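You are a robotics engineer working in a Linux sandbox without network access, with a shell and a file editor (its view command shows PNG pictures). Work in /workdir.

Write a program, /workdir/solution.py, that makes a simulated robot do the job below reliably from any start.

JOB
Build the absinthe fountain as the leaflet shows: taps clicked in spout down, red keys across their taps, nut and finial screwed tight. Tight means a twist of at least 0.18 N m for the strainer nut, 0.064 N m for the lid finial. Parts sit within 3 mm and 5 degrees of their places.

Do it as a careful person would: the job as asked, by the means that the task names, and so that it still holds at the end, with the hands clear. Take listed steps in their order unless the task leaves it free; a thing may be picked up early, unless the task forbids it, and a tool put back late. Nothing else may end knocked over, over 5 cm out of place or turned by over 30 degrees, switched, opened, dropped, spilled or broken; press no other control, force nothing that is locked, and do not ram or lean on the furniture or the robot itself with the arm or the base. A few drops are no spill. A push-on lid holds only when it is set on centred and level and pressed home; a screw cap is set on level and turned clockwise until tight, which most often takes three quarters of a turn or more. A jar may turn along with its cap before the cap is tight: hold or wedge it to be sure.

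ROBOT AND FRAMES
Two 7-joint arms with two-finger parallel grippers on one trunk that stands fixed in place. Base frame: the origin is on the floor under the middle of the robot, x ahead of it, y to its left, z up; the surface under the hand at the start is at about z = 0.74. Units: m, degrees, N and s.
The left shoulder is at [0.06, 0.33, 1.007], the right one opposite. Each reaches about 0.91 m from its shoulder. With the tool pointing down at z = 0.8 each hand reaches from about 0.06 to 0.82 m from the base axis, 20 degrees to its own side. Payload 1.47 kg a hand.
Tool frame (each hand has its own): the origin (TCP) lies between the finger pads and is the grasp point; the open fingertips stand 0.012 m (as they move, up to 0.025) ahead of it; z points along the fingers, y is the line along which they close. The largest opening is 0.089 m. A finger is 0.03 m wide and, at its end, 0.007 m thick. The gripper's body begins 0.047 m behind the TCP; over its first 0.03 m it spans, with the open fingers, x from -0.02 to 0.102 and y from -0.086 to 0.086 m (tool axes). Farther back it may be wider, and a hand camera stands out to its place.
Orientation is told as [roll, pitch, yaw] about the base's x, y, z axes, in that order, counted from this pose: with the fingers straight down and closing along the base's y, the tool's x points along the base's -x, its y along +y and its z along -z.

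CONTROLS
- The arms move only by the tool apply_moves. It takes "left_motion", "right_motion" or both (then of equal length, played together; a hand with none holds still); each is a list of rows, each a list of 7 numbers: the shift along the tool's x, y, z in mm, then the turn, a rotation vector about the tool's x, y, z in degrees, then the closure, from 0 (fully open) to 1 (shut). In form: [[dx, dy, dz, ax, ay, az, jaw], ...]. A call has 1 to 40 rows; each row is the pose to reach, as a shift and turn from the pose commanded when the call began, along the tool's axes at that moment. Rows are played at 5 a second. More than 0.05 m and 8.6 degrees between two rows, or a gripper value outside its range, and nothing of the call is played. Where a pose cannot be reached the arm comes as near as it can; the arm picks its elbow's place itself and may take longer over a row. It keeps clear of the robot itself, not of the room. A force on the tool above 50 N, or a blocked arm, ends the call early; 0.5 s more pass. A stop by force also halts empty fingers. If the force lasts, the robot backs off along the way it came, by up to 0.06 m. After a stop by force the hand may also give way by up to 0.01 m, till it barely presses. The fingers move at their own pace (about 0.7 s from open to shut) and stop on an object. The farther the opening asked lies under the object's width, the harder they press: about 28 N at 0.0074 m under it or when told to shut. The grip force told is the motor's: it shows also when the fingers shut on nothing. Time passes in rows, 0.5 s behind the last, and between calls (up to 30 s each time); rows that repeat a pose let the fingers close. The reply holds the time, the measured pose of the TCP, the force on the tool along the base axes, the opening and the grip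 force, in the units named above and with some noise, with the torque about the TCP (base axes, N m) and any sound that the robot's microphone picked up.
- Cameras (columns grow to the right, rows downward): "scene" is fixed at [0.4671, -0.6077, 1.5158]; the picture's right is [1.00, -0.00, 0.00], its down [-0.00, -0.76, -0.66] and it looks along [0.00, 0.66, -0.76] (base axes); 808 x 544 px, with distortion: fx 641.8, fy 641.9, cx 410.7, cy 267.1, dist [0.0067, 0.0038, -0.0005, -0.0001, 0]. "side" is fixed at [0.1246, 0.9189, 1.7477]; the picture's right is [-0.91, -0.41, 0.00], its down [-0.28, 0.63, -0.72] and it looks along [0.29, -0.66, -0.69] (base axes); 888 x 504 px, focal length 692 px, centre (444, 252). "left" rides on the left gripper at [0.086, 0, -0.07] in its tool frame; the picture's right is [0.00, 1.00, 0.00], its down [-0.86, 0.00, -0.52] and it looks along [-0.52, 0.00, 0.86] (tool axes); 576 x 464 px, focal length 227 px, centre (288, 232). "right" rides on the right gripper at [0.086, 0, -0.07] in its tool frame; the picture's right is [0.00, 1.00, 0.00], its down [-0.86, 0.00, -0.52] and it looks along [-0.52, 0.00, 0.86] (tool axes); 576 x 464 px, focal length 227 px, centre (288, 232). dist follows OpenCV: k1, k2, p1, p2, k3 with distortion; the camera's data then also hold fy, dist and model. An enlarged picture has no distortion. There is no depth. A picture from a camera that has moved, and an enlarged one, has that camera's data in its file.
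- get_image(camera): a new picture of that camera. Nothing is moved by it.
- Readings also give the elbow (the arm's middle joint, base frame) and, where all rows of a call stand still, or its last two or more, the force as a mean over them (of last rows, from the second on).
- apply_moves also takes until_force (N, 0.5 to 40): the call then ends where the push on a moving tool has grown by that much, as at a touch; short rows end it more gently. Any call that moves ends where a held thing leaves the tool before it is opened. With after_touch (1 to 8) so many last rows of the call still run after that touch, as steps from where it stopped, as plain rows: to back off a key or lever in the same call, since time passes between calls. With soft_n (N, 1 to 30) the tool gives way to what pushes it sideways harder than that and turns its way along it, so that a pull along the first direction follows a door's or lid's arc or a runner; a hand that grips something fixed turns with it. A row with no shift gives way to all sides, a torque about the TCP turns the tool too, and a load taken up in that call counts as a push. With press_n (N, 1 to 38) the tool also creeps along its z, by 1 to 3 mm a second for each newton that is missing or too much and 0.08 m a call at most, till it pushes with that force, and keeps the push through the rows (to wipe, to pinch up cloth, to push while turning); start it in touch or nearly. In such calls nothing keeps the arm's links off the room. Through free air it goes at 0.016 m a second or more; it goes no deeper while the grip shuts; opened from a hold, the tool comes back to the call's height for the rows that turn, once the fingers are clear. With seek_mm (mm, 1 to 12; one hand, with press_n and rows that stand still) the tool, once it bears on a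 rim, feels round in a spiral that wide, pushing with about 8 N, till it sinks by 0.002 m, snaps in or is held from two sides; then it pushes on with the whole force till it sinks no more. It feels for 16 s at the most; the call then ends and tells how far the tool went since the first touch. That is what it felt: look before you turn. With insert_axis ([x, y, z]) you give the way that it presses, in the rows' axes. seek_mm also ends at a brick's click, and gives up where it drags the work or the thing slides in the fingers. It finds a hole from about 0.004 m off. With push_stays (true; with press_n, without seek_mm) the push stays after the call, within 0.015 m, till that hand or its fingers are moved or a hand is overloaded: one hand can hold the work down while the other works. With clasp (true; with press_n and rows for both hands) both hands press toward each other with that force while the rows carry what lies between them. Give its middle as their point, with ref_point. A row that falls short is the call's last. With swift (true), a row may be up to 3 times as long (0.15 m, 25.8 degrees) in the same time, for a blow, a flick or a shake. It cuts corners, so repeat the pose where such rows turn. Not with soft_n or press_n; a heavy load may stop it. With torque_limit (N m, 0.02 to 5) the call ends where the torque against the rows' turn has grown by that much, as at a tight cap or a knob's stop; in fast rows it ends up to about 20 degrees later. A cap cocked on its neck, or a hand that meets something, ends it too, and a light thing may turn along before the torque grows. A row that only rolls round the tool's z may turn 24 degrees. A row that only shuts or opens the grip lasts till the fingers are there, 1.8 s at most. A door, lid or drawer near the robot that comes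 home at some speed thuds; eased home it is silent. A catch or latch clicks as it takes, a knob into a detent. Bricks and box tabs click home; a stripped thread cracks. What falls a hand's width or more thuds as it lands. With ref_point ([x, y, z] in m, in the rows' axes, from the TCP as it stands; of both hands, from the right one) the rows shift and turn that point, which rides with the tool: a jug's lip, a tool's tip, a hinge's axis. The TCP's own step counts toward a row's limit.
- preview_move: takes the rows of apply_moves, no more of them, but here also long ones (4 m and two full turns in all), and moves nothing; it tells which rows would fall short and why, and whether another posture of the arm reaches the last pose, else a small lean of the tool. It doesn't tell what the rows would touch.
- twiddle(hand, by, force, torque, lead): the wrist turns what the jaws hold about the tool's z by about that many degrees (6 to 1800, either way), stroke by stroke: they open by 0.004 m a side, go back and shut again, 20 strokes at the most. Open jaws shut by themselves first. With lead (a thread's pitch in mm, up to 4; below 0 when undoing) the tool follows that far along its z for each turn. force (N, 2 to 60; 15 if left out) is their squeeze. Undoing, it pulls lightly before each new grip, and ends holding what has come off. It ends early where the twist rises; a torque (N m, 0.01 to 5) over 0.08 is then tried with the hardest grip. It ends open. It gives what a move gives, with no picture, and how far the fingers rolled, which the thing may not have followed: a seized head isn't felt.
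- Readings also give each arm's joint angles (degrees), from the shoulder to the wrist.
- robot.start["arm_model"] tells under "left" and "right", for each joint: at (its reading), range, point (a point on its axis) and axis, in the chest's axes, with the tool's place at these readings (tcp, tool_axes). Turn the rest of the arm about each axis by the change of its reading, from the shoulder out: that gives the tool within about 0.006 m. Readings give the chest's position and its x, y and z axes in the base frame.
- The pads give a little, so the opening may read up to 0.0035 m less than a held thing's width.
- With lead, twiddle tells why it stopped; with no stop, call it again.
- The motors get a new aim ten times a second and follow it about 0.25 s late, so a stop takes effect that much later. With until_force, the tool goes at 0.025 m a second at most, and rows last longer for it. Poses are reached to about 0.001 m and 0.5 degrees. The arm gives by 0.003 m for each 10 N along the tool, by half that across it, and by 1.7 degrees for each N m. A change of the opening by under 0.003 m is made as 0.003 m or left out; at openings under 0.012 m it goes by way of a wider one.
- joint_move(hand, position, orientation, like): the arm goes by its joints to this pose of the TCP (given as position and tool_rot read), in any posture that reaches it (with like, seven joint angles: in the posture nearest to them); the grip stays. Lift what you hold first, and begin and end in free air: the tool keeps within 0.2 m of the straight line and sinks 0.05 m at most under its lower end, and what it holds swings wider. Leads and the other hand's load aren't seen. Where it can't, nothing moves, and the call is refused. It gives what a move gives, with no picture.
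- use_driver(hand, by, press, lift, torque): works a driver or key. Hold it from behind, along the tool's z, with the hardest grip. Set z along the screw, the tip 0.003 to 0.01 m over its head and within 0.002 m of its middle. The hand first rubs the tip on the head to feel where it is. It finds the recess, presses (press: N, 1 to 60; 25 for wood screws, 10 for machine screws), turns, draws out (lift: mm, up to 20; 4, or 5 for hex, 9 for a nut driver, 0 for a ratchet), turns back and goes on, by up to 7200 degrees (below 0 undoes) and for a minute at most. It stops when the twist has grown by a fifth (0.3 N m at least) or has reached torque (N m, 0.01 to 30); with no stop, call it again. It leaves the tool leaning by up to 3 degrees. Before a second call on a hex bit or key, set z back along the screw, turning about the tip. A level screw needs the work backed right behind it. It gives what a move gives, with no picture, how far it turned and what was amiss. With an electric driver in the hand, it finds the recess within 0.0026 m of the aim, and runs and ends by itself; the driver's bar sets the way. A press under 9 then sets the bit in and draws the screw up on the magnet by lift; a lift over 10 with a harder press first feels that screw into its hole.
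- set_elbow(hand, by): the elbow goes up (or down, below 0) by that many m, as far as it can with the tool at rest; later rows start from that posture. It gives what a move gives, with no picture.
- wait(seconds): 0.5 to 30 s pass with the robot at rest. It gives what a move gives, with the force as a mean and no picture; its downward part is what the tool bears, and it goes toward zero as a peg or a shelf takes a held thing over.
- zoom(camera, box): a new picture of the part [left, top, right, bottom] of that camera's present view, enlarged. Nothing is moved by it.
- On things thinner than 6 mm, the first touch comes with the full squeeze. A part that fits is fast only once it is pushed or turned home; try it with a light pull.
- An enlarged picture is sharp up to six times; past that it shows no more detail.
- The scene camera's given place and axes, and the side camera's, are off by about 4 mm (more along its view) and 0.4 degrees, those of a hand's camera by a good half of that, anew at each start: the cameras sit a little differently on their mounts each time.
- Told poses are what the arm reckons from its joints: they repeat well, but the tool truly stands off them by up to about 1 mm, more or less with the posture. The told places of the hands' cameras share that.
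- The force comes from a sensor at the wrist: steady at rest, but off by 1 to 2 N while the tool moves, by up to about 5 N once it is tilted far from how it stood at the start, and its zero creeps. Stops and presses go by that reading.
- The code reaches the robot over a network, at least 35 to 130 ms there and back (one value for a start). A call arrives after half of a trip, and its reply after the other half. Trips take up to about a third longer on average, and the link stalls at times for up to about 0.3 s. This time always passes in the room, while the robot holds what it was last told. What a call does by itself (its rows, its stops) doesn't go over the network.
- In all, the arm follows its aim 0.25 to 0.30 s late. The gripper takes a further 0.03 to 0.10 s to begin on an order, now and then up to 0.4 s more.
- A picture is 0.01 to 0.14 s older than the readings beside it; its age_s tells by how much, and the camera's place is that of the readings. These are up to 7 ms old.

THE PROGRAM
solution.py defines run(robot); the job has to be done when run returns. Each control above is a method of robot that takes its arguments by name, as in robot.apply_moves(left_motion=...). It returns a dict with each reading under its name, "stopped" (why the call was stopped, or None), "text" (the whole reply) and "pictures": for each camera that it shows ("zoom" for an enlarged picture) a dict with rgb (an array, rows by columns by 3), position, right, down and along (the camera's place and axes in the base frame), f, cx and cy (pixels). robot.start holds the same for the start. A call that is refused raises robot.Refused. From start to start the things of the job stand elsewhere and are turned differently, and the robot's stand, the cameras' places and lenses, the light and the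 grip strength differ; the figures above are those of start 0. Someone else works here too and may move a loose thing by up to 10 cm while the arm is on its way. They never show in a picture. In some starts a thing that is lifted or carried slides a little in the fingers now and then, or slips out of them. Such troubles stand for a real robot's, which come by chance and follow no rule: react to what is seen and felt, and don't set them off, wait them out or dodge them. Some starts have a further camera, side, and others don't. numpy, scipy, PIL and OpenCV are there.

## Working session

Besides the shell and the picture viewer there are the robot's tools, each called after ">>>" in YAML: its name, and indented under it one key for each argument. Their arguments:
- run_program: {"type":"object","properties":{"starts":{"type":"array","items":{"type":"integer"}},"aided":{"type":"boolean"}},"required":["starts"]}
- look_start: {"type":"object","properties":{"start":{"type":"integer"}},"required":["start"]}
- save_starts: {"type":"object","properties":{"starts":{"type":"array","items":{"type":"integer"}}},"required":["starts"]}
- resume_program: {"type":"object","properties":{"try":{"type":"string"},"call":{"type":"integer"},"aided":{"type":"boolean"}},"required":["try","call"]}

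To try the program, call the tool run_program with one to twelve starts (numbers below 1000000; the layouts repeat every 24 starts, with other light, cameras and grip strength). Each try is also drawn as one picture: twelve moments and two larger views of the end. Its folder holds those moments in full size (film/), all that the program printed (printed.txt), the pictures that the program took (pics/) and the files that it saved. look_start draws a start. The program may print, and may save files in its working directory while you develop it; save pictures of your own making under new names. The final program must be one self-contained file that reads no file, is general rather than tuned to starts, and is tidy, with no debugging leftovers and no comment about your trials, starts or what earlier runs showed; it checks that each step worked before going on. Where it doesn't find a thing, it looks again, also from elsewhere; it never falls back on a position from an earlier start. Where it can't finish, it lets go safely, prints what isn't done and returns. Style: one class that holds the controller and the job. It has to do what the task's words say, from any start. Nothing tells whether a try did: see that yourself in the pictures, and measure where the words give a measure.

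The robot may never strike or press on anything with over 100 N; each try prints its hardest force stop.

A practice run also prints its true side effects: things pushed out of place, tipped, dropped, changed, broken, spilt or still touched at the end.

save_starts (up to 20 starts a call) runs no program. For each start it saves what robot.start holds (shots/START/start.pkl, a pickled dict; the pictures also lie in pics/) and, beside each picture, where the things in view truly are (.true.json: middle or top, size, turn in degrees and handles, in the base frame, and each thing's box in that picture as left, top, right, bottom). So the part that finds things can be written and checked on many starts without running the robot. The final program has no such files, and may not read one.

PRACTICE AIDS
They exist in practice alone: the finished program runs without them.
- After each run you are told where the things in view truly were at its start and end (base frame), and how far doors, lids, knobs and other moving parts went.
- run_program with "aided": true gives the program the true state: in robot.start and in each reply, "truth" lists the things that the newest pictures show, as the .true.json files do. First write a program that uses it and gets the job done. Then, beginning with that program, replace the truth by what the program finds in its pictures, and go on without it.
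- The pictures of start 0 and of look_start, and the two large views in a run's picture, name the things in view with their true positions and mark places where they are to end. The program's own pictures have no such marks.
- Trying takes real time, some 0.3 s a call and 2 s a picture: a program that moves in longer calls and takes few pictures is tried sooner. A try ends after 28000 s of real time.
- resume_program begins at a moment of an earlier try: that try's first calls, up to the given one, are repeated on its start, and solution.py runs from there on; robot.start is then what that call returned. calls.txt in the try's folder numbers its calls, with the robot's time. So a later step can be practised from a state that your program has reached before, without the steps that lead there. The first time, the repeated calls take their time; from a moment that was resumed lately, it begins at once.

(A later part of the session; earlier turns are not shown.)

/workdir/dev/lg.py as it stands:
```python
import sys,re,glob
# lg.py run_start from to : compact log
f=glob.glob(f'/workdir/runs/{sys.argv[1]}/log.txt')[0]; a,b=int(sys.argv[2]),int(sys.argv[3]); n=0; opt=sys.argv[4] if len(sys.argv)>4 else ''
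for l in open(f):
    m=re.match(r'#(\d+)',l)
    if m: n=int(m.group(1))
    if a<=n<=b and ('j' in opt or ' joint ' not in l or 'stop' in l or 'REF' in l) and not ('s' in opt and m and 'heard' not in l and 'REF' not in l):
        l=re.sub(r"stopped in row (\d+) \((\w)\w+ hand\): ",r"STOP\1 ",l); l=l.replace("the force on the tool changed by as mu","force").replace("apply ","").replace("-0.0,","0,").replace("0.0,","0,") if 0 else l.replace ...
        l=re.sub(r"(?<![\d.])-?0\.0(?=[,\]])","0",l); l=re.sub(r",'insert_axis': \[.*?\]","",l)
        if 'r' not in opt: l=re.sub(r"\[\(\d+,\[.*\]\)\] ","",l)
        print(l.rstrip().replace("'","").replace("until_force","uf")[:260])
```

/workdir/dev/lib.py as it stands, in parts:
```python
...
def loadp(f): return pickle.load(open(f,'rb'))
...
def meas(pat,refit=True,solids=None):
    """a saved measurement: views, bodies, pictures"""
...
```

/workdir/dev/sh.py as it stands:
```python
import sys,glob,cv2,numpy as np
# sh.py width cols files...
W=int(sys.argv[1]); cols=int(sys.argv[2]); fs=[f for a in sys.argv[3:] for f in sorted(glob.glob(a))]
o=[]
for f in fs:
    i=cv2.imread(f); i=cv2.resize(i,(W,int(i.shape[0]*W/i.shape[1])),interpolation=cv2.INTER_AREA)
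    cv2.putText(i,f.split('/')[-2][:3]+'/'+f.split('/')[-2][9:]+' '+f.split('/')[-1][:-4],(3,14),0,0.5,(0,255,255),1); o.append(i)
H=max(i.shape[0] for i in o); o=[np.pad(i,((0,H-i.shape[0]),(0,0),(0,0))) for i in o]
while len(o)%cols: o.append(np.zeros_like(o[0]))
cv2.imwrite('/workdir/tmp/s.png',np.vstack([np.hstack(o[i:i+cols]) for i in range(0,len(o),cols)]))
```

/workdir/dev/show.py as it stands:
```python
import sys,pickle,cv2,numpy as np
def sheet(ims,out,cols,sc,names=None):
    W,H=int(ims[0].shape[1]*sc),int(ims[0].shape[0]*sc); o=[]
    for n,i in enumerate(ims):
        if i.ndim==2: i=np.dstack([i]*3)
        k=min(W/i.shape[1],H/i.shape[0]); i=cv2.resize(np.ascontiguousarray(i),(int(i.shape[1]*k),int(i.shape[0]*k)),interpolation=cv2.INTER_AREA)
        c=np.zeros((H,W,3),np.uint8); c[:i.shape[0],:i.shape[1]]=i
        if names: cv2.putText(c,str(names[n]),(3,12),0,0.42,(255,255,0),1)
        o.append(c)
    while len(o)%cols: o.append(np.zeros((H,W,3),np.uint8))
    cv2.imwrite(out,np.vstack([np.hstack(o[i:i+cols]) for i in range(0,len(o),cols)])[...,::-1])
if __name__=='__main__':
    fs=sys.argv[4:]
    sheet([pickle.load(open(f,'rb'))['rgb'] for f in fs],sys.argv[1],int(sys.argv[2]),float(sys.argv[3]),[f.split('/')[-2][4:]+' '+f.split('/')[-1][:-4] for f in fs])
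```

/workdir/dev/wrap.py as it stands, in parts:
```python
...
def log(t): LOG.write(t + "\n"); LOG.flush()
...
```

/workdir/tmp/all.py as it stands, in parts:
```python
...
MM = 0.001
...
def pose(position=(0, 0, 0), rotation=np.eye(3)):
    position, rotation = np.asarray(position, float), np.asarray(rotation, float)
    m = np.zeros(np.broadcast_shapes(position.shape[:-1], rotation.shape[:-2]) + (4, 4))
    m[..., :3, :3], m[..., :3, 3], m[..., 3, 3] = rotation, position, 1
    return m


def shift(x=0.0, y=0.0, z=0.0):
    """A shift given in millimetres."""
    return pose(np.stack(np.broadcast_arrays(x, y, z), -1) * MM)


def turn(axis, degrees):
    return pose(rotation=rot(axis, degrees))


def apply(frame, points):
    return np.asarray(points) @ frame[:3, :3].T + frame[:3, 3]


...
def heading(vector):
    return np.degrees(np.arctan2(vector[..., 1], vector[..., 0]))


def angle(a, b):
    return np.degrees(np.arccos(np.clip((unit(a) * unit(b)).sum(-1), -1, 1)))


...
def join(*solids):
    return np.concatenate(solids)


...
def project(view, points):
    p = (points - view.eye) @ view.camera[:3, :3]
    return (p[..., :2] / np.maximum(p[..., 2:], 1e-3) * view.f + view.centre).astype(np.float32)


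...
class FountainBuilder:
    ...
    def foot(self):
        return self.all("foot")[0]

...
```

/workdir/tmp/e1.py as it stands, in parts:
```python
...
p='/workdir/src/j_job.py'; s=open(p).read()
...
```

```bash
cd /workdir; for s in 0 2 3 5; do echo "--- $s"; awk '/^== step key/{on=1} /^== step seal/{on=0} on' runs/052_start$s/log.txt | grep -h "^== take key\|inspect key\|_tap q\|_key q.* q=" | cut -c1-150; done | head -120
```

```text
--- 0
== take key at [0.717 0.027 0.74 ] w=22.4 right lean 40 cost 1.8 -> right lean 40 cost 1.3 
   m0585_41_key q=0.66/552 d=[0.4,-0.7,0.5] r=[0.0,0.0,-0.2] q=0.63/405 d=[0.3,0.1,0.9] r=[-0.6,0.4,-0.1]
   inspect key [-0.1 -0.3  0.3] [ 0.4 -0.1 -3.7]
   inspect key [ 0.6 -0.7  0.8] [ 1.4  0.1 -4.2]
   inspect key [ 0.  -1.4  0.4] [-0.6 -0.1 -1.4]
== take key at [0.496 0.023 0.742] w=22.6 left lean 30 cost 1.3 -> left lean 30 cost 1.2 
   m0668_73_key q=0.77/471 d=[1.3,-0.7,0.0] r=[0.0,0.0,0.8] q=0.73/275 d=[3.9,-0.6,-2.9] r=[-0.1,-1.4,-0.1]
   inspect key [ 0.3 -0.2  0.1] [ 0.5 -0.1  0.4]
== take key at [ 0.377 -0.134  0.742] w=22.6 left lean 0 cost 1.3 -> left lean 0 cost 1.0 
   m0714_85_key q=0.77/524 d=[-1.0,1.3,-0.9] r=[0.0,0.0,-0.1] q=0.64/332 d=[-0.0,-1.2,-3.0] r=[-0.8,0.5,0.5]
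   inspect key [-0.  -1.   0.1] [-1.9  0.5 -1.5]
== take key at [ 0.486 -0.23   0.74 ] w=22.6 right lean 0 cost 0.9 -> right lean 0 cost 1.0 
   m0760_98_key q=0.72/541 d=[-0.3,0.2,-0.5] r=[0.0,0.0,0.1] q=0.72/367 d=[-2.2,0.2,-1.3] r=[-0.2,-1.7,0.1]
   inspect key [ 0.4  0.4 -0.5] [-0.2  0.1  3. ]
   inspect key [ 0.2  0.7 -0.1] [-0.7  0.2 -0.7]
   inspect key [ 0.  -0.3 -0.7] [-0.4  2.1 -5.8]
   inspect key [-0.1  0.7  0.3] [0.4 0.2 0.2]
   inspect key [ 0.3 -0.1  0. ] [ 0.4 -0.1  1.6]
   inspect key [-0.6  0.1  0.1] [ 1.3  0.1 -5.3]
   inspect key [ 0.   0.3 -0.3] [-0.5 -0.5  0.4]
   inspect key [-0.7 -0.2 -1. ] [-0.4 -0.  -3.8]
   inspect key [-0.3  0.2 -0.2] [ 0.4 -1.  -5.9]
   inspect key [-0.   0.1  0. ] [-0.6 -0.8 -1.7]
--- 2
== take key at [ 0.788 -0.089  0.74 ] w=22.4 right lean 30 cost 2.9 -> right lean 30 cost 1.2 
   m0616_48_key q=0.65/536 d=[0.9,-1.7,-0.4] r=[0.0,0.0,0.1] q=0.56/355 d=[-0.4,0.2,-1.2] r=[-1.6,-0.4,0.9]
   m0616_49_key q=0.65/485 d=[0.8,-2.0,0.1] r=[0.0,0.0,0.1] q=0.40/306 d=[-1.1,-2.7,-4.5] r=[-1.6,0.2,0.5]
   m0616_50_key q=0.65/487 d=[0.8,-2.0,-0.3] r=[0.0,0.0,0.1] q=0.41/313 d=[-1.4,-2.8,7.9] r=[-1.1,-0.4,0.8]
   inspect key [-0.1  0.5  0.6] [2.9 0.5 5.5]
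   inspect key [-0.5  0.2  0.6] [1.7 1.1 5.8]
   inspect key [-0.1  0.3  0.3] [ 0.4 -0.6  3.5]
   inspect key [ 0.3 -1.7  0.4] [-1.3  1.6  0.7]
== take key at [ 0.427 -0.216  0.742] w=22.6 right lean 0 cost 1.4 -> right lean 0 cost 1.0 
   m0725_92_key q=0.76/572 d=[-1.2,0.6,-1.7] r=[0.0,0.0,0.1] q=0.62/330 d=[-2.5,1.4,-4.5] r=[-1.9,5.8,-0.9]
   m0737_93_key q=0.72/634 d=[0.4,-0.0,0.7] r=[0.0,0.0,0.1] q=0.63/305 d=[1.3,-1.1,1.1] r=[0.1,-1.5,-1.0]
   inspect key [-0.2  0.3 -0.5] [0.4 1.8 6.5]
   inspect key [-0.   0.1 -0.5] [0.1 1.6 3.5]
   inspect key [-0.1  0.6 -0.4] [0.9 0.6 0.8]
== take key at [ 0.648 -0.286  0.742] w=22.6 right lean 20 cost 1.2 -> right lean 20 cost 1.2 
   m0819_26_key q=0.73/578 d=[2.7,1.5,-0.8] r=[0.0,0.0,-0.1] q=0.67/239 d=[0.9,0.4,-2.2] r=[-0.2,1.3,-0.3]
   inspect key [-0.2 -0.2 -0.5] [-0.8 -0.1  0.4]
== take key at [ 0.515 -0.347  0.742] w=22.6 right lean 10 cost 1.0 -> right lean 10 cost 1.1 
   m0861_38_key q=0.74/483 d=[0.0,-0.2,-1.6] r=[0.0,0.0,0.1] q=0.71/285 d=[0.1,1.3,-3.2] r=[-0.8,-0.9,-0.1]
   inspect key [ 0.4 -1.3  0.6] [-1.9 -0.7 -7.5]
   inspect key [ 0.3 -1.5  0.6] [-2.2 -0.1 -7.6]
   inspect key [-0.2  1.   0.6] [ 1.2 -0.5 -1.9]
   inspect key [ 0.1  2.1 -1.5] [-0.4 -0.3 -0.4]
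   inspect key [-0.3  0.3 -0. ] [-0.3 -0.1  1.9]
   inspect key [-0.5 -1.  -1.9] [-1.2 -0.  -2.2]
   inspect key [-0.5 -0.2 -0.5] [-0.3  0.9 -2.7]
--- 3
== take key at [ 0.501 -0.056  0.74 ] w=22.6 right lean 20 cost 1.2 -> right lean 20 cost 1.2 
   m0638_44_key q=0.75/551 d=[0.9,1.0,-1.1] r=[0.0,0.0,0.2] q=0.68/332 d=[-0.2,3.1,-1.6] r=[-2.0,-0.2,0.4]
   inspect key [0.2 2.9 0.6] [2.9 0.7 2.6]
   inspect key [-0.1  2.9  0.6] [3.  1.1 2.7]
   inspect key [-0.1  0.7  0. ] [1.7 0.4 3.6]
   inspect key [ 0.2 -1.3  0.3] [-1.9 -0.4 -0.1]
== take key at [ 0.377 -0.328  0.742] w=22.6 right lean 20 cost 1.2 -> right lean 20 cost 1.1 
   m0738_86_key q=0.76/454 d=[0.2,-1.6,0.2] r=[0.0,0.0,-0.5] q=0.69/283 d=[-0.7,0.2,-3.8] r=[-0.9,0.9,-0.3]
   inspect key [-0.4 -0.5 -0.4] [-0.4  0.5 -2.3]
== take key at [ 0.469 -0.324  0.742] w=22.6 right lean 10 cost 1.1 -> right lean 10 cost 0.9 
   m0783_99_key q=0.76/530 d=[-1.5,0.6,-2.2] r=[0.0,0.0,0.3] q=0.68/261 d=[-1.1,0.1,-3.6] r=[-1.1,1.8,-1.0]
   inspect key [-0.4  0.3 -0.2] [ 0.2  0.6 -3.9]
   inspect key [0.3 0.5 0.2] [-0.4 -0.6  0.7]
== take key at [ 0.472 -0.204  0.742] w=22.6 right lean 10 cost 1.0 -> right lean 10 cost 1.0 
   m0838_22_key q=0.77/522 d=[-1.2,0.5,0.8] r=[0.0,0.0,-0.4] q=0.67/310 d=[0.1,2.9,-3.6] r=[1.2,-1.0,-0.1]
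   inspect key [-0.7 -0.5  0.4] [-1.1  0.8 -5.8]
   inspect key [-0.6 -1.   0.5] [-2.   0.5 -5.4]
   inspect key [0.1 0.4 0.1] [ 1.2 -0.  -1.7]
   inspect key [ 0.4 -1.5  0.4] [-2.8 -1.  -0.4]
   inspect key [ 0.5 -0.4 -0.8] [-0.3  0.5 -2.2]
   inspect key [0.  0.7 0.2] [ 1.4 -0.2  0.9]
   inspect key [-0.3 -0.  -0.2] [-0.4  0.8 -1.6]
--- 5
== take key at [ 0.732 -0.114  0.74 ] w=22.6 right lean 20 cost 1.9 -> right lean 20 cost 1.1 
   m0540_40_key q=0.73/739 d=[0.1,2.5,0.0] r=[0.0,0.0,0.3] q=0.65/333 d=[-0.0,1.2,-0.5] r=[-3.3,-0.2,0.2]
   inspect key [-0.1  0.2 -0.2] [ 1.1 -0.7 -0.6]
== take key at [0.552 0.034 0.742] w=22.6 right lean 30 cost 1.4 -> right lean 30 cost 1.2 
   m0589_52_key q=0.78/441 d=[2.2,-0.8,-0.8] r=[0.0,0.0,-0.2] q=0.76/284 d=[4.6,-0.1,-3.2] r=[-0.3,-0.8,-0.1]
   inspect key [ 0.1 -0.1  0.5] [-1.1  0.2  0. ]
== take key at [ 0.481 -0.242  0.742] w=22.6 right lean 10 cost 1.0 -> right lean 10 cost 1.0 
   m0634_65_key q=0.78/516 d=[-1.1,-0.4,-0.4] r=[0.0,0.0,0.1] q=0.71/306 d=[0.1,1.8,-3.1] r=[2.3,-0.2,-0.5]
   inspect key [ 0.  -0.7  0.1] [-1.3 -0.2 -7.1]
   inspect key [ 0.  -0.4  0.1] [-0.9 -0.7 -5.1]
   inspect key [0.  0.  0.2] [ 0.7 -0.1  0.1]
== take key at [ 0.495 -0.158  0.739] w=22.6 right lean 0 cost 1.0 -> right lean 0 cost 0.9 
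   m0712_98_key q=0.77/536 d=[0.2,-0.6,-1.2] r=[0.0,0.0,0.3] q=0.75/377 d=[-1.0,-0.1,-0.5] r=[0.0,-1.5,1.3]
   inspect key [ 0.2  0.9 -0.2] [0.4 0.5 5.1]
   inspect key [-0.5  0.6 -0.1] [-0.3  2.   4.1]
   inspect key [-0.2 -0.  -0.4] [-0.3  0.4 -3.8]
   inspect key [ 0.3 -0.2 -0.3] [-0.4  0.5 -0.1]
   inspect key [ 0.3 -0.5 -0.2] [-1.   0.4  3.4]
   inspect key [-0.1 -0.3 -0.1] [-0.9 -0.2 -1.4]
   inspect key [0.  1.  0.3] [ 1.8 -0.2  0.3]
   inspect key [ 0.1 -0.1 -0.4] [-1.  -0.9  2.4]
   inspect key [-0.7 -0.1  0.1] [ 0.7  1.7 -0. ]
```

```bash
cd /workdir; python3 dev/lg.py 052_start2 860 868 | cut -c1-220; echo; python3 dev/lg.py 052_start5 633 641| cut -c1-220; echo;  python3 dev/lg.py 052_start2 818 825| cut -c1-220; python3 dev/sh.py 1700 1 runs/052_start2/m0861_38_key.jpg runs/052_start2/m0875_*48_foot.jpg; ls runs/052_start2/m0875*jpg
```

```text
#862 1503.4  r p=[670.3,-135.3,953.6] r=[0.8,-10.7,90.0] F=[0.2,-0.2,-0.9] M=[0.08,0.02,0] w=24.4
#863 1506.4 {uf: 6} r p=[670.9,-135.6,932.9] r=[0.6,-10.7,90.0] F=[0.7,-0.8,2.4] M=[0.05,0.01,-0.01] w=24.4
#864 1507.6  r p=[670.7,-135.5,930.6] r=[1.0,-11.0,89.9] F=[0.5,-0.2,-0.8] M=[0.06,0.07,0.02] w=37.2
#865 1509.9  r p=[672.1,-147.1,989.1] r=[1.0,-11.0,89.8] F=[0.2,0,-0.9] M=[0.03,0.04,0.01] w=37.2

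#635 1169.7  r p=[609.6,-129.3,953.4] r=[-0.2,-7.6,85.3] F=[-0.1,0,-0.2] M=[0.04,-0.02,0] w=24.4
#636 1172.7 {uf: 6} r p=[609.7,-129.0,931.3] r=[-0.2,-7.6,85.3] F=[-0.1,-0.8,2.6] M=[0.01,-0.01,0.01] w=24.4
#637 1174.0  r p=[609.1,-128.7,929.8] r=[-0.2,-7.6,85.3] F=[0.1,0.1,0.1] M=[0.01,0.01,0.02] w=37.1
#638 1176.3  r p=[608.5,-136.7,989.9] r=[-0.3,-7.6,85.3] F=[-0.1,-0.1,-0.1] M=[0.04,-0.01,0.01] w=37.1

#820 1431.5  r p=[735.0,-59.5,952.3] r=[-0.3,21.4,179.8] F=[0.6,0.2,-0.9] M=[-0.01,0.07,-0.01] w=24.0
#821 1434.5 {uf: 6} r p=[735.7,-59.5,932.1] r=[-0.3,21.5,179.8] F=[0.4,-0.2,2.5] M=[0,0.12,0] w=24.0
#822 1435.7  r p=[735.5,-59.7,929.7] r=[-0.3,21.5,179.8] F=[1.0,0.2,-1.2] M=[-0.01,0.1,-0.01] w=36.9
#823 1438.0  r p=[713.6,-60.0,985.8] r=[-0.3,21.5,179.8] F=[1.0,0,-0.7] M=[0,0.1,-0.01] w=36.9
runs/052_start2/m0875_39_key.jpg
runs/052_start2/m0875_40_key.jpg
runs/052_start2/m0875_41_key.jpg
runs/052_start2/m0875_42_key.jpg
runs/052_start2/m0875_43_key.jpg
runs/052_start2/m0875_44_key.jpg
runs/052_start2/m0875_45_key.jpg
runs/052_start2/m0875_46_key.jpg
runs/052_start2/m0875_47_key.jpg
runs/052_start2/m0875_48_sleeve.jpg
```

```bash
cd /workdir; cd runs/052_start2; python3 ../../dev/sh.py 1150 1 m0751_*sleeve.jpg m0763_*sleeve.jpg m0737_93_key.jpg; ls /workdir/tmp/s.png tmp/s.png 2>/dev/null; cat /workdir/dev/sh.py
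```

```text
/workdir/tmp/s.png
import sys,glob,cv2,numpy as np
# sh.py width cols files...
W=int(sys.argv[1]); cols=int(sys.argv[2]); fs=[f for a in sys.argv[3:] for f in sorted(glob.glob(a))]
o=[]
for f in fs:
    i=cv2.imread(f); i=cv2.resize(i,(W,int(i.shape[0]*W/i.shape[1])),interpolation=cv2.INTER_AREA)
    cv2.putText(i,f.split('/')[-2][:3]+'/'+f.split('/')[-2][9:]+' '+f.split('/')[-1][:-4],(3,14),0,0.5,(0,255,255),1); o.append(i)
H=max(i.shape[0] for i in o); o=[np.pad(i,((0,H-i.shape[0]),(0,0),(0,0))) for i in o]
while len(o)%cols: o.append(np.zeros_like(o[0]))
cv2.imwrite('/workdir/tmp/s.png',np.vstack([np.hstack(o[i:i+cols]) for i in range(0,len(o),cols)]))Traceback (most recent call last):
  File "/workdir/runs/052_start2/../../dev/sh.py", line 7, in <module>
    cv2.putText(i,f.split('/')[-2][:3]+'/'+f.split('/')[-2][9:]+' '+f.split('/')[-1][:-4],(3,14),0,0.5,(0,255,255),1); o.append(i)
                  ~~~~~~~~~~~~^^^^
IndexError: list index out of range
```

```bash
cd /workdir; R=runs/052_start2; python3 dev/sh.py 1150 1 $R/m0751_*sleeve.jpg $R/m0763_*sleeve.jpg $R/m0737_93_key.jpg
```

```text
(no output)
```

View /workdir/tmp/s.png

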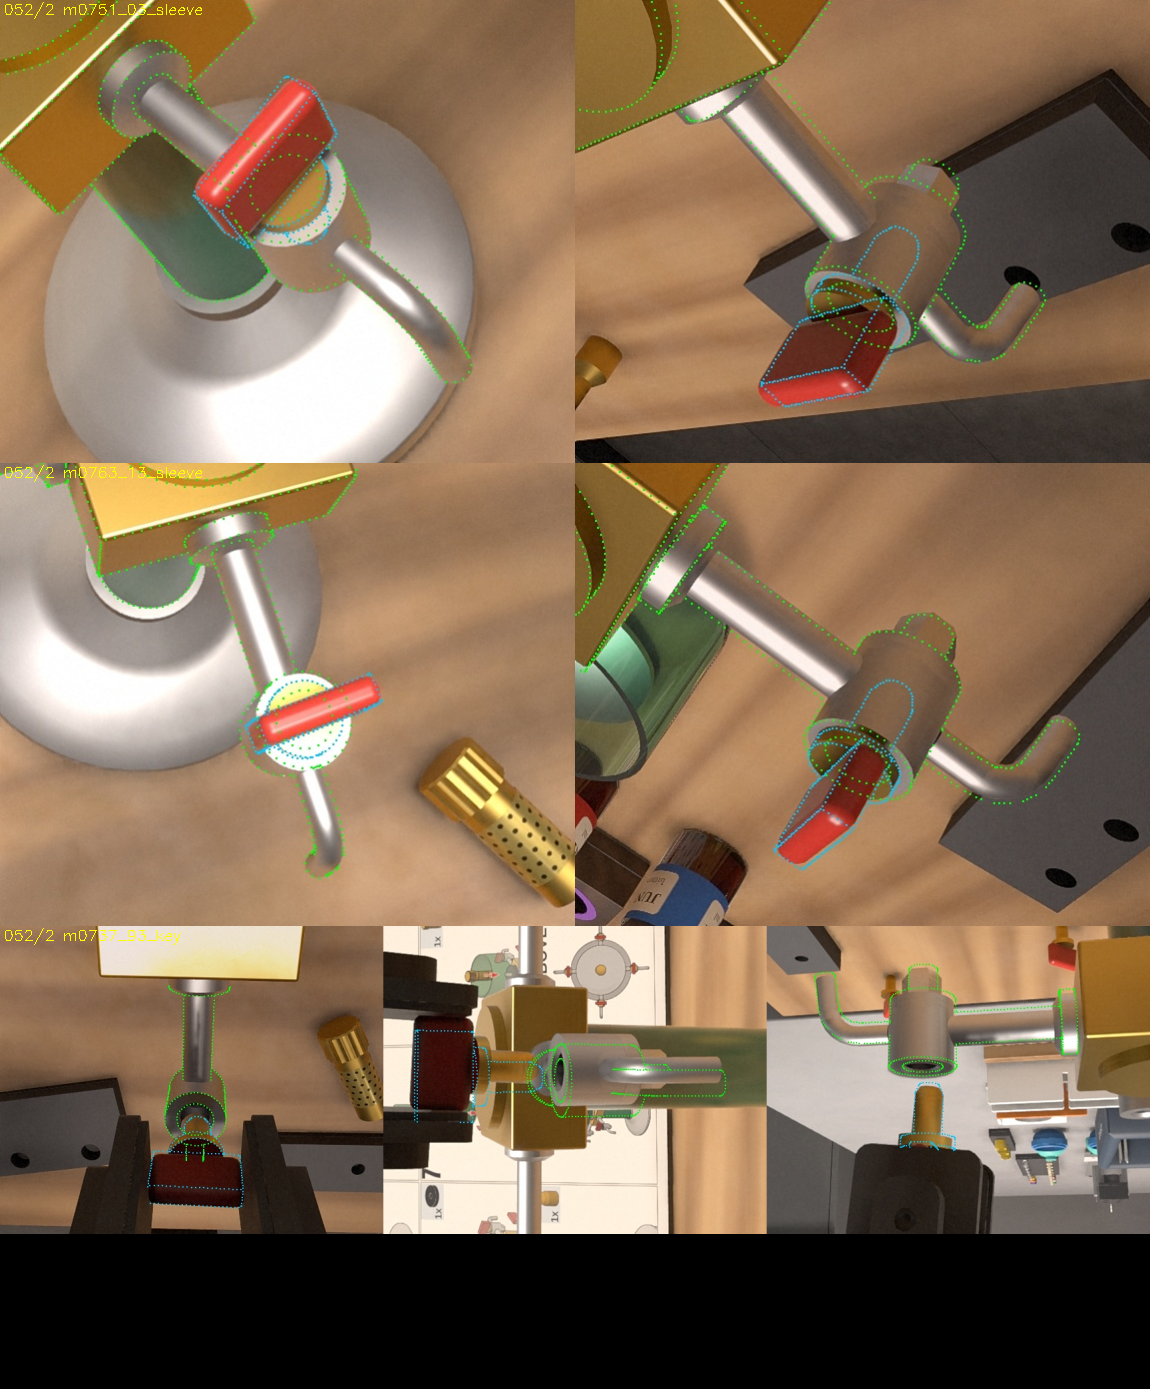

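```bash
cd /workdir; cat dev/lib.py; grep -n "def classify" -A22 src/d_wide.py; grep -n "^def \|^[A-Z_]* =" src/a_geometry.py | head -70
```

```text
import glob,pickle,json,sys
sys.path.insert(0,'/workdir/dev')
from show import sheet
open('/workdir/tmp/all.py','w').write(''.join(open(f).read() for f in sorted(glob.glob('/workdir/src/*.py')))); exec(compile(open('/workdir/tmp/all.py').read(),'/workdir/tmp/all.py','exec'))
def loadp(f): return pickle.load(open(f,'rb'))
def toolof(P,h):
    L=P['read']; return pose(L[h+'_position'],Rotation.from_euler('xyz',L[h+'_tool_rot'],degrees=True).as_matrix()@DOWN)
def camof(P): return pose(P['position'],np.stack([P['right'],P['down'],P['along']],1))
def proj(P,pts,C=None):
    C=camof(P) if C is None else C
    p=(pts-C[:3,3])@C[:3,:3]; return p[...,:2]/p[...,2:]*P['f']+[P['cx'],P['cy']]
def draw(P,solids,C=None,sc=1,gain=1,col=(0,255,0),im=None,sp=1*MM):
    C=camof(P) if C is None else C
    if im is None: im=cv2.resize((255*(P['rgb']/255.)**(1/gain)).astype(np.uint8),None,fx=sc,fy=sc,interpolation=cv2.INTER_CUBIC)
    p,t=edges(solids,C[:3,3],sp); p=p[(p-C[:3,3])@C[:3,2]>0.01]
    for u,v in proj(P,p,C)*sc:
        if 0<=u<im.shape[1] and 0<=v<im.shape[0]: im[int(v),int(u)]=col
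    return im
NONE=np.zeros(0,SOLID)
def drawv(v,P,solids,sc=1,gain=1.3,col=(0,255,0),im=None,sp=1*MM,block=None):
    if im is None: im=cv2.resize((255*(P['rgb']/255.)**(1/gain)).astype(np.uint8),None,fx=sc,fy=sc,interpolation=cv2.INTER_CUBIC)
    p,t=edges(solids,v.eye,sp); p=p[(p-v.eye)@v.camera[:3,2]>0.01]
    p=p[~hidden(v.blockers if block is None else block,v.eye,p,0.3*MM)]
    for u,w in (project(v,p)+0.5)*sc:
        if 0<=u<im.shape[1] and 0<=w<im.shape[0]: im[int(w),int(u)]=col
    return im
CAL0={'left':np.array([-0.61,-1.97,-2.69]),'right':np.array([3.69,-0.21,-4.07])}
def oldview(P,h,w=None,cal=CAL0):
    C=camof(P); T=C@np.linalg.inv(CAMERA); C=T@shift(*-cal[h])@CAMERA
    return make_view(P,C,NONE if w is None else moved(T,gripper(w)[:12]))
def rect(v,P,T,u,w,ppm,grid=5,gain=1.5,solids=None):
    """picture resampled on the plane x-z of frame T; u,w limits in mm"""
    U,W=np.meshgrid(np.arange(u[0],u[1],1/ppm),np.arange(w[1],w[0],-1/ppm))
    px=project(v,apply(T,np.stack([U,0*U,W],-1)*MM))
    src=(255*(P['rgb']/255.)**(1/gain)).astype(np.uint8)
    im=cv2.remap(src,px[...,0],px[...,1],cv2.INTER_CUBIC)
    if solids is not None:
        p,t=edges(solids,v.eye,0.4*MM); p=p[~hidden(v.blockers,v.eye,p,0.3*MM)]; Ti=np.linalg.inv(T); e=apply(Ti,v.eye); q=apply(Ti,p); q=e+(q-e)*(e[1]/(e[1]-q[:,1]))[:,None]
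        for a,b in zip((q[:,0]/MM-u[0])*ppm,(w[1]-q[:,2]/MM)*ppm):
            if 0<=a<im.shape[1]-1 and 0<=b<im.shape[0]-1: im[int(b+.5),int(a+.5)]=(0,255,0)
    for a in range(-200,400,grid):
        for b in range(-200,400,grid):
            x,y=int((a-u[0])*ppm),int((w[1]-b)*ppm)
            if 0<x<im.shape[1]-1 and 0<y<im.shape[0]-1: im[y-1:y+1,x-1:x+1]=(0,255,255) if a%10==0 and b%10==0 else (0,100,255)
        if a%10==0:
            cv2.putText(im,str(a),(int((a-u[0])*ppm)-6,10),0,0.35,(255,255,0),1); cv2.putText(im,str(a),(0,int((w[1]-a)*ppm)+3),0,0.35,(255,255,0),1)
    return im
def facing(v,T): return pose(T[:3,3],rot(2,heading(T[:3,3]-v.eye)-90))
NAMES={'stem sleeve':'sleeve','tap hub':'hub','tap key':'key','bowl seal':'seal','fountain bowl':'bowl','fountain lid':'lid','drip tap':'tap','strainer nut':'nut','lid finial':'finial','tap holder':'tap holder','key holder':'key holder'}
def truth(s): return [t for t in json.load(open(f'/workdir/shots/{s}/pics/000_scene.true.json'))['things'] if t['name'] in NAMES]
def survey(s,run=37):
    out=[]
    for h in HANDS:
        Ps=[loadp(f'/workdir/runs/{run:03d}_start{s}/x_f{h[0]}{i}.pkl') for i in (0,1)]
        b=make_body(pads(88.7),np.eye(4),2.5,0); fit([make_view(P,CAMERA,NONE) for P in Ps],[b],0)
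        for i in range(3):
            P=loadp(f'/workdir/runs/{run:03d}_start{s}/x_s{h[0]}{i}.pkl'); T=toolof(P,h)
            out.append((make_view(P,T@np.linalg.inv(b.pose)@CAMERA,moved(T,gripper(88.7)[:12])),P))
    return out
def meas(pat,refit=True,solids=None):
    """a saved measurement: views, bodies, pictures"""
    import copy
    V,B=loadp(sorted(glob.glob('/workdir/runs/'+pat+'*.pkl'))[0]); views=[]; Ps=[]
    for v in V:
        P=dict(v['lens'],rgb=cv2.imdecode(v['rgb'],1)); w=make_view(P,v['camera'],v['blockers']); w.hands=v['hands']; views.append(w); Ps.append(P)
    for i,sl in (solids or {}).items(): B[i].solids=sl
    if refit:
        dr=fit(views,B,1.5*MM)
        for w,d in zip(views,dr):
            w.camera=pose(-d)@w.camera; w.eye=w.camera[:3,3]
    return views,B,Ps
19:def classify(view):
20-    """Each pixel's share in each colour of the palette."""
21-    red, blue, light = np.moveaxis(view.colours, -1, 0)
22-    brown = (red > 0.08) & (red < 0.6) & (blue < -0.1) & (blue > -0.7) & (light > 2.2)
23-    colours = view.colours - (np.median(view.colours[brown], axis=0) if brown.any() else 0)
24-    gaps = np.dstack([np.min([(((colours - sample) / (0.07, 0.1, 0.2)) ** 2).sum(-1) for sample in samples], 0)
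25-                      for samples in PALETTE.values()])
26-    shares = np.exp((gaps.min(-1, keepdims=True) - gaps) / 2)
27-    return (shares / shares.sum(-1, keepdims=True)).astype(np.float32)
28-
29-
30-def uncovered(view, solids):
31-    """One where the picture shows none of the solids, zero on them and at its border."""
32-    mask = np.zeros(view.colours.shape[:2], np.uint8)
33-    mask[2:-2, 2:-2] = 1
34-    for solid in solids[(solids["size"] > 0).all(1)]:
35-        points = surface(solid[None], 10 * MM)
36-        points = points[(points - view.eye) @ view.camera[:3, 2] > 5 * MM]
37-        if len(points):
38-            cv2.fillConvexPoly(mask, cv2.convexHull(np.rint(project(view, points)).astype(np.int32)), 0)
39-    return mask
40-
41-
16:MM = 0.001
18:TABLE = 0.74
23:def rot(axis, degrees):
35:def pose(position=(0, 0, 0), rotation=np.eye(3)):
42:def shift(x=0.0, y=0.0, z=0.0):
47:def turn(axis, degrees):
51:def apply(frame, points):
55:def unit(vectors):
59:def wrap(degrees):
63:def heading(vector):
67:def angle(a, b):
71:def difference(a, b):
77:def about(point, degrees):
82:def swung(tool, centre, start, end, step):
87:def between(a, b, step, swing):
98:SOLID = np.dtype([("frame", float, (4, 4)), ("size", float, 3), ("round", bool), ("joins", float, 2), ("colour", "U6")])
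99:SHARP = np.inf
102:def box(colour, x, y, z):
108:def lathe(colour, *profile):
119:def rod(colour, radius, low, high):
123:def ring(radius, height):
128:def moved(frame, solids):
134:def join(*solids):
138:NOTHING = np.zeros(0, SOLID)
141:def opaque(solids):
145:def half_sizes(solids):
152:def lowest(solids):
158:def local(solids, points):
163:def distance(solids, points):
175:def hidden(solids, eye, points, grow):
195:def spaced(length, spacing, least=1):
201:def circle(radius, height, spacing):
206:def surface(solids, spacing=5 * MM):
224:def edges(solids, eye, spacing):
```

```bash
cd /workdir; cat > dev/k1.py <<'E'
exec(open('/workdir/dev/lib.py').read())
import re
D=[]
for s in (0,2,3,5):
    L=open(f'/workdir/runs/052_start{s}/log.txt').read().split('\n')
    for i,l in enumerate(L):
        if l.startswith('   inspect key'):
            name=L[i-1].split()[0]
            views,B,Ps=meas(f'052_start{s}/{name}')
            D.append(dict(s=s,name=name,old=l,views=views,B=B,Ps=Ps))
pickle.dump([{k:(v if k not in('views','B') else [vars(x) for x in v]) for k,v in d.items()} for d in D],open('/workdir/tmp/keys.pkl','wb'))
ims=[]
for d in D[::3]:
    for v,P in zip(d['views'],d['Ps']):
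        c=project(v,apply(d['B'][1].pose,(0,0,0.024))).astype(int); r=int(0.02*v.f/np.linalg.norm(v.eye-d['B'][1].pose[:3,3]))
        red=v.colours[...,0]+0.7*v.colours[...,1]
        im=np.dstack([np.clip(red*200,0,255)]*3).astype(np.uint8)
        for x in (P['rgb'],im):
            x=np.pad(x,((200,200),(200,200),(0,0)))[c[1]+200-r:c[1]+200+r,c[0]+200-r:c[0]+200+r]
            ims.append(cv2.resize(x,(130,130),interpolation=cv2.INTER_AREA))
while len(ims)%12: ims.append(ims[0]*0)
cv2.imwrite('/workdir/tmp/s.png',np.vstack([np.hstack(ims[i:i+12]) for i in range(0,len(ims),12)])[...,::-1])
print(len(D))
E
python3 dev/k1.py
```

```text
58
```

View /workdir/tmp/s.png

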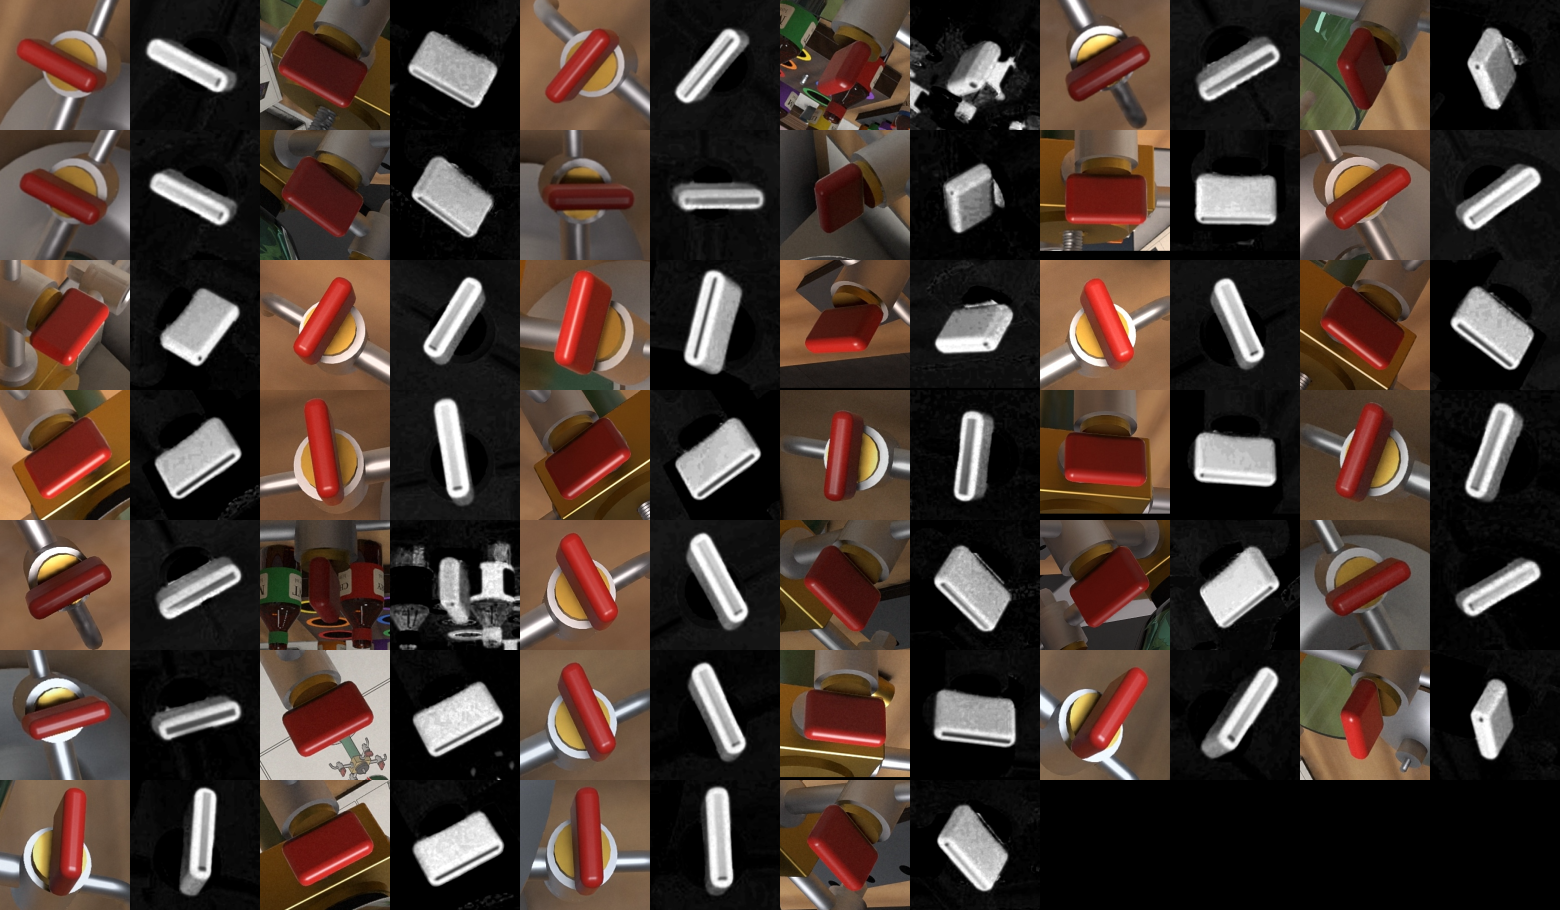

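```bash
cd /workdir; cat > dev/k2.py <<'E'
exec(open('/workdir/dev/lib.py').read())
from scipy.optimize import least_squares
D=loadp('/workdir/tmp/keys.pkl')
for d in D: d['views']=[Record(**v) for v in d['views']]; d['B']=[Record(**v) for v in d['B']]
def outline(view,at):
    red=view.colours[...,0]+0.7*view.colours[...,1]
    centre=project(view,apply(at,(0,0,0.025)))
    cs=cv2.findContours((red>0.45).astype(np.uint8),cv2.RETR_EXTERNAL,cv2.CHAIN_APPROX_NONE)[0]
    c=max(cs,key=lambda c:cv2.pointPolygonTest(c,centre.tolist(),True))
    return c[::max(1,len(c)//100),0].astype(float)
def wing(view,at,dims,pts,yaws=(0,)):
    L,T,lo,hi,r=dims
    core=np.array(list(product((-L+r,L-r),(-T+r,T-r),(lo+r,hi-r))))*MM
    def res(p):
        A=at@shift(p[0],p[1])@turn(2,p[2])
        hull=cv2.convexHull(project(view,apply(A,core)))
        px=np.linalg.norm(apply(A,(0,0,0.025))-view.eye)/view.f/MM
        return np.array([cv2.pointPolygonTest(hull,q,True) for q in pts.tolist()])*px+r+p[3]
    o=min((least_squares(res,np.array([.1,.1,y+.1,.01]),loss='cauchy',f_scale=0.2,diff_step=None,x_scale=(1,1,5,1),jac=lambda p:np.stack([(res(p+e)-res(p-e))/(2*e.sum()) for e in np.diag([.05,.05,.2,.05])],1)) for y in yaws),key=lambda o:o.cost)
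    return o
if __name__=='__main__':
    from scipy.optimize import minimize
    for d in D: d['pts']=[outline(v,d['B'][1].pose) for v in d['views']]
    def total(dims): return sum(wing(d['views'][k],d['B'][1].pose,dims,d['pts'][k]).cost for d in D[::5] for k in (0,1))
    o=minimize(total,[12,3,18,32,2],method='Nelder-Mead',options=dict(maxfev=120,initial_simplex=np.array([12,3,18,32,2])+np.vstack([np.zeros(5),np.eye(5)*0.4])))
    print(o.x,o.fun,total([12,3,18,32,2]))
    for d in D:
        at=d['B'][1].pose; foot=d['B'][0].pose
        out=[]
        for k in (0,1):
            w=wing(d['views'][k],at,o.x,d['pts'][k]); A=at@turn(2,w.x[2])
            out.append(f"{(heading(A[:3,0])+45)%90-45:5.1f} g{w.x[3]:5.2f} c{np.median(np.abs(w.fun)):.2f} el{90-angle(d['views'][k].eye-at[:3,3],Z):.0f}")
        print(d['s'],d['name'][:5],np.round(at[:2,3],3),f"foot {(heading(foot[:3,0])+45)%90-45:5.1f} old {(heading(at[:3,0])+45)%90-45:5.1f} | ",' | '.join(out))
E
time python3 dev/k2.py
```

```text
[11.46427496  2.59255338 19.8946075  33.77408814  1.88691992] 32.297760484743314 36.400308761791
0 m0596 [ 0.618 -0.031] foot  -2.2 old  -6.2 |   -6.3 g-0.29 c0.11 el76 |  -8.2 g-0.15 c0.06 el23
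0 m0608 [ 0.619 -0.03 ] foot  -2.1 old  -6.2 |   -6.3 g-0.07 c0.18 el75 |  -8.7 g-0.08 c0.07 el24
0 m0633 [ 0.619 -0.03 ] foot  -1.0 old  -2.3 |   -2.2 g 0.20 c0.12 el76 |   0.1 g-0.15 c0.06 el22
0 m0679 [0.691 0.039] foot  -0.5 old  -0.1 |   -0.6 g-0.07 c0.11 el76 |  -0.9 g-0.17 c0.99 el23
0 m0730 [0.621 0.112] foot  -0.8 old  -1.4 |   -2.4 g-0.09 c0.08 el34 |  -5.1 g 0.14 c0.11 el62
0 m0773 [0.548 0.043] foot  -1.0 old   1.4 |    0.8 g 0.32 c0.10 el63 |   0.7 g-0.03 c0.14 el35
0 m0786 [0.549 0.043] foot  -1.4 old  -2.2 |   -0.1 g 0.01 c0.16 el76 |  -0.0 g-0.12 c0.12 el33
0 m1319 [0.55  0.038] foot   1.9 old  -3.8 |   -0.5 g-0.09 c0.07 el78 |  -1.5 g 0.04 c0.06 el33
0 m1346 [0.55  0.038] foot   1.9 old   2.0 |    3.6 g-0.30 c0.10 el77 |  13.7 g-0.22 c0.10 el23
0 m1361 [ 0.624 -0.03 ] foot   1.8 old   3.2 |    4.1 g-0.09 c0.15 el75 |   1.4 g-0.05 c0.08 el22
0 m1376 [0.618 0.112] foot   1.8 old  -3.3 |   -3.0 g-0.06 c0.07 el23 |  -4.2 g-0.48 c0.17 el77
0 m1401 [0.617 0.111] foot   1.5 old   2.0 |    1.2 g-0.03 c0.08 el34 |   1.6 g 0.12 c0.07 el76
0 m1413 [0.691 0.043] foot   1.6 old  -1.9 |   -1.0 g 0.02 c0.09 el77 |   1.8 g-0.47 c0.10 el22
0 m1464 [0.692 0.043] foot   1.7 old  -4.3 |   -0.1 g 0.13 c0.10 el76 |   1.6 g-0.57 c0.10 el22
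0 m1516 [0.692 0.043] foot   1.6 old   0.3 |    1.2 g 0.15 c0.10 el76 |   0.1 g-0.38 c0.09 el22
2 m0629 [0.671 0.01 ] foot  -0.6 old   4.9 |    6.7 g-0.16 c0.07 el22 |   4.8 g 0.14 c0.09 el76
2 m0642 [0.672 0.01 ] foot  -0.6 old   5.4 |    5.6 g-0.10 c0.10 el23 |   4.8 g 0.06 c0.11 el76
2 m0669 [0.672 0.011] foot  -1.1 old   2.5 |    2.9 g-0.28 c0.09 el23 |   2.3 g-0.05 c0.08 el76
2 m0695 [0.672 0.013] foot  -1.3 old  -0.7 |    0.6 g-0.36 c0.13 el23 |  -0.8 g 0.12 c0.11 el76
2 m0751 [ 0.601 -0.06 ] foot  -1.6 old   4.8 |    0.4 g 0.14 c0.06 el62 |   1.9 g 0.05 c0.08 el35
2 m0763 [ 0.6   -0.059] foot  -1.6 old   1.8 |    0.7 g-0.00 c0.09 el76 |   1.5 g 0.05 c0.11 el35
2 m0788 [ 0.599 -0.061] foot  -0.2 old   0.9 |   -3.7 g 0.26 c0.07 el62 |  -2.6 g 0.13 c0.11 el35
2 m0831 [ 0.741 -0.061] foot  -0.2 old  -0.1 |    0.4 g 0.24 c0.12 el62 |   0.1 g-0.05 c0.07 el35
2 m0875 [ 0.671 -0.133] foot  -0.2 old  -7.7 |   -6.8 g 0.08 c0.15 el76 |  -9.7 g-0.05 c0.08 el34
2 m0887 [ 0.672 -0.133] foot   0.0 old  -7.6 |   -7.1 g 0.02 c0.14 el76 |  -8.6 g-0.00 c0.08 el34
2 m0911 [ 0.672 -0.132] foot   1.0 old  -1.2 |   -0.2 g 0.19 c0.16 el76 |  -0.5 g 0.13 c0.07 el34
2 m1542 [ 0.67 -0.13] foot  -1.4 old  -2.1 |   -2.0 g-0.08 c0.15 el76 |  -2.6 g 0.13 c0.16 el23
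2 m1558 [0.673 0.012] foot  -1.7 old   0.1 |   -0.2 g-0.08 c0.07 el34 |  -0.1 g 0.04 c0.09 el76
2 m1572 [ 0.601 -0.059] foot  -1.0 old  -3.7 |   -4.8 g 0.02 c0.12 el75 |  -4.3 g 0.22 c7.69 el23
2 m1585 [ 0.743 -0.062] foot  -1.1 old  -4.1 |   -2.5 g-0.10 c0.14 el76 |  -1.3 g-0.04 c0.75 el34
3 m0649 [0.621 0.063] foot   0.4 old   2.9 |    3.0 g-0.07 c0.07 el34 |   3.1 g 0.25 c0.10 el76
3 m0661 [0.621 0.063] foot   0.4 old   3.1 |    2.4 g-0.08 c0.07 el34 |   3.5 g 0.21 c0.13 el75
3 m0686 [0.622 0.062] foot  -1.0 old   3.1 |    1.6 g-0.04 c0.07 el34 |   1.8 g 0.09 c0.17 el62
3 m0710 [0.622 0.064] foot  -1.0 old  -1.1 |   -0.9 g-0.11 c0.09 el34 |  -1.4 g 0.33 c0.13 el75
3 m0752 [ 0.692 -0.012] foot  -1.3 old  -3.7 |   -2.6 g 0.12 c0.15 el62 |  -1.7 g-0.06 c0.07 el34
3 m0794 [ 0.549 -0.009] foot  -1.2 old  -5.1 |   -1.7 g 0.24 c0.12 el62 |  -1.0 g 0.00 c0.06 el34
3 m0806 [ 0.55  -0.009] foot  -1.1 old  -1.7 |   -1.3 g 0.08 c0.15 el76 |  -1.1 g-0.02 c0.20 el23
3 m0852 [ 0.618 -0.082] foot  -1.2 old  -7.0 |   -6.4 g-0.22 c0.16 el63 |  -5.3 g-0.02 c0.10 el34
3 m0864 [ 0.619 -0.083] foot  -1.2 old  -6.9 |   -6.1 g 0.11 c0.11 el76 |  -6.2 g 0.01 c0.11 el34
3 m0888 [ 0.62  -0.082] foot  -0.7 old  -2.4 |   -1.2 g 0.18 c0.13 el76 |  -1.2 g 0.10 c0.07 el34
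3 m1413 [ 0.619 -0.081] foot  -1.0 old  -1.3 |   -1.0 g 0.20 c0.10 el76 |  -1.4 g-0.02 c0.11 el22
3 m1426 [ 0.551 -0.008] foot  -0.7 old  -2.9 |   -0.5 g 0.04 c0.09 el77 |  -0.2 g 0.01 c0.07 el33
3 m1439 [0.623 0.061] foot  -0.7 old   0.3 |    0.4 g-0.08 c0.06 el22 |  -0.9 g-0.09 c0.13 el77
3 m1452 [ 0.694 -0.01 ] foot  -1.3 old  -4.6 |   -2.4 g 0.16 c0.10 el76 |  -1.8 g-0.06 c0.11 el33
5 m0553 [0.623 0.017] foot  -5.0 old  -5.7 |   -4.3 g-0.09 c0.14 el23 |  -4.8 g-0.01 c0.12 el75
5 m0601 [ 0.688 -0.061] foot  -5.3 old  -5.2 |   -6.7 g-0.00 c0.15 el75 |  -4.6 g-0.08 c0.06 el34
5 m0647 [ 0.61  -0.125] foot  -5.3 old -12.3 |   -9.7 g-0.01 c0.19 el63 | -10.9 g-0.05 c0.08 el33
5 m0659 [ 0.61  -0.125] foot  -5.4 old -10.2 |   -8.9 g-0.25 c0.08 el77 | -10.7 g 0.11 c0.07 el34
5 m0684 [ 0.61  -0.124] foot  -5.4 old  -5.1 |   -4.4 g 0.03 c0.15 el76 |  -5.6 g-0.10 c0.08 el33
5 m0724 [ 0.545 -0.047] foot  -5.4 old  -0.4 |   -4.2 g 0.26 c0.07 el63 |  -4.6 g 0.02 c0.10 el33
5 m0736 [ 0.546 -0.047] foot  -5.5 old  -1.3 |   -4.8 g-0.07 c0.09 el76 |  -3.2 g 0.12 c0.08 el34
5 m0761 [ 0.546 -0.046] foot  -6.5 old -10.3 |   -8.0 g 0.09 c0.16 el62 |  -7.7 g-0.02 c0.06 el34
5 m0786 [ 0.546 -0.045] foot  -7.1 old  -7.3 |   -4.4 g 0.10 c0.14 el62 |  -4.1 g-0.04 c0.08 el34
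5 m1238 [ 0.547 -0.045] foot  -7.4 old  -4.1 |   -4.2 g 0.04 c0.10 el77 |  -5.2 g 1.15 c4.21 el22
5 m1265 [ 0.546 -0.045] foot  -7.2 old  -8.6 |   -7.9 g-0.04 c0.28 el63 |  -6.5 g-0.03 c0.07 el34
5 m1278 [0.625 0.016] foot  -7.3 old  -7.0 |   -7.1 g-0.13 c0.07 el23 |  -7.6 g-0.12 c0.15 el76
5 m1291 [ 0.688 -0.063] foot  -7.5 old  -5.2 |   -7.1 g-0.29 c0.12 el76 |  -6.3 g-0.10 c0.14 el34
5 m1305 [ 0.609 -0.125] foot  -7.6 old  -7.5 |   -6.8 g-0.27 c0.07 el76 |  -9.1 g 0.11 c0.10 el34
real	1m9.044s
user	1m7.669s
sys	0m0.519s
```

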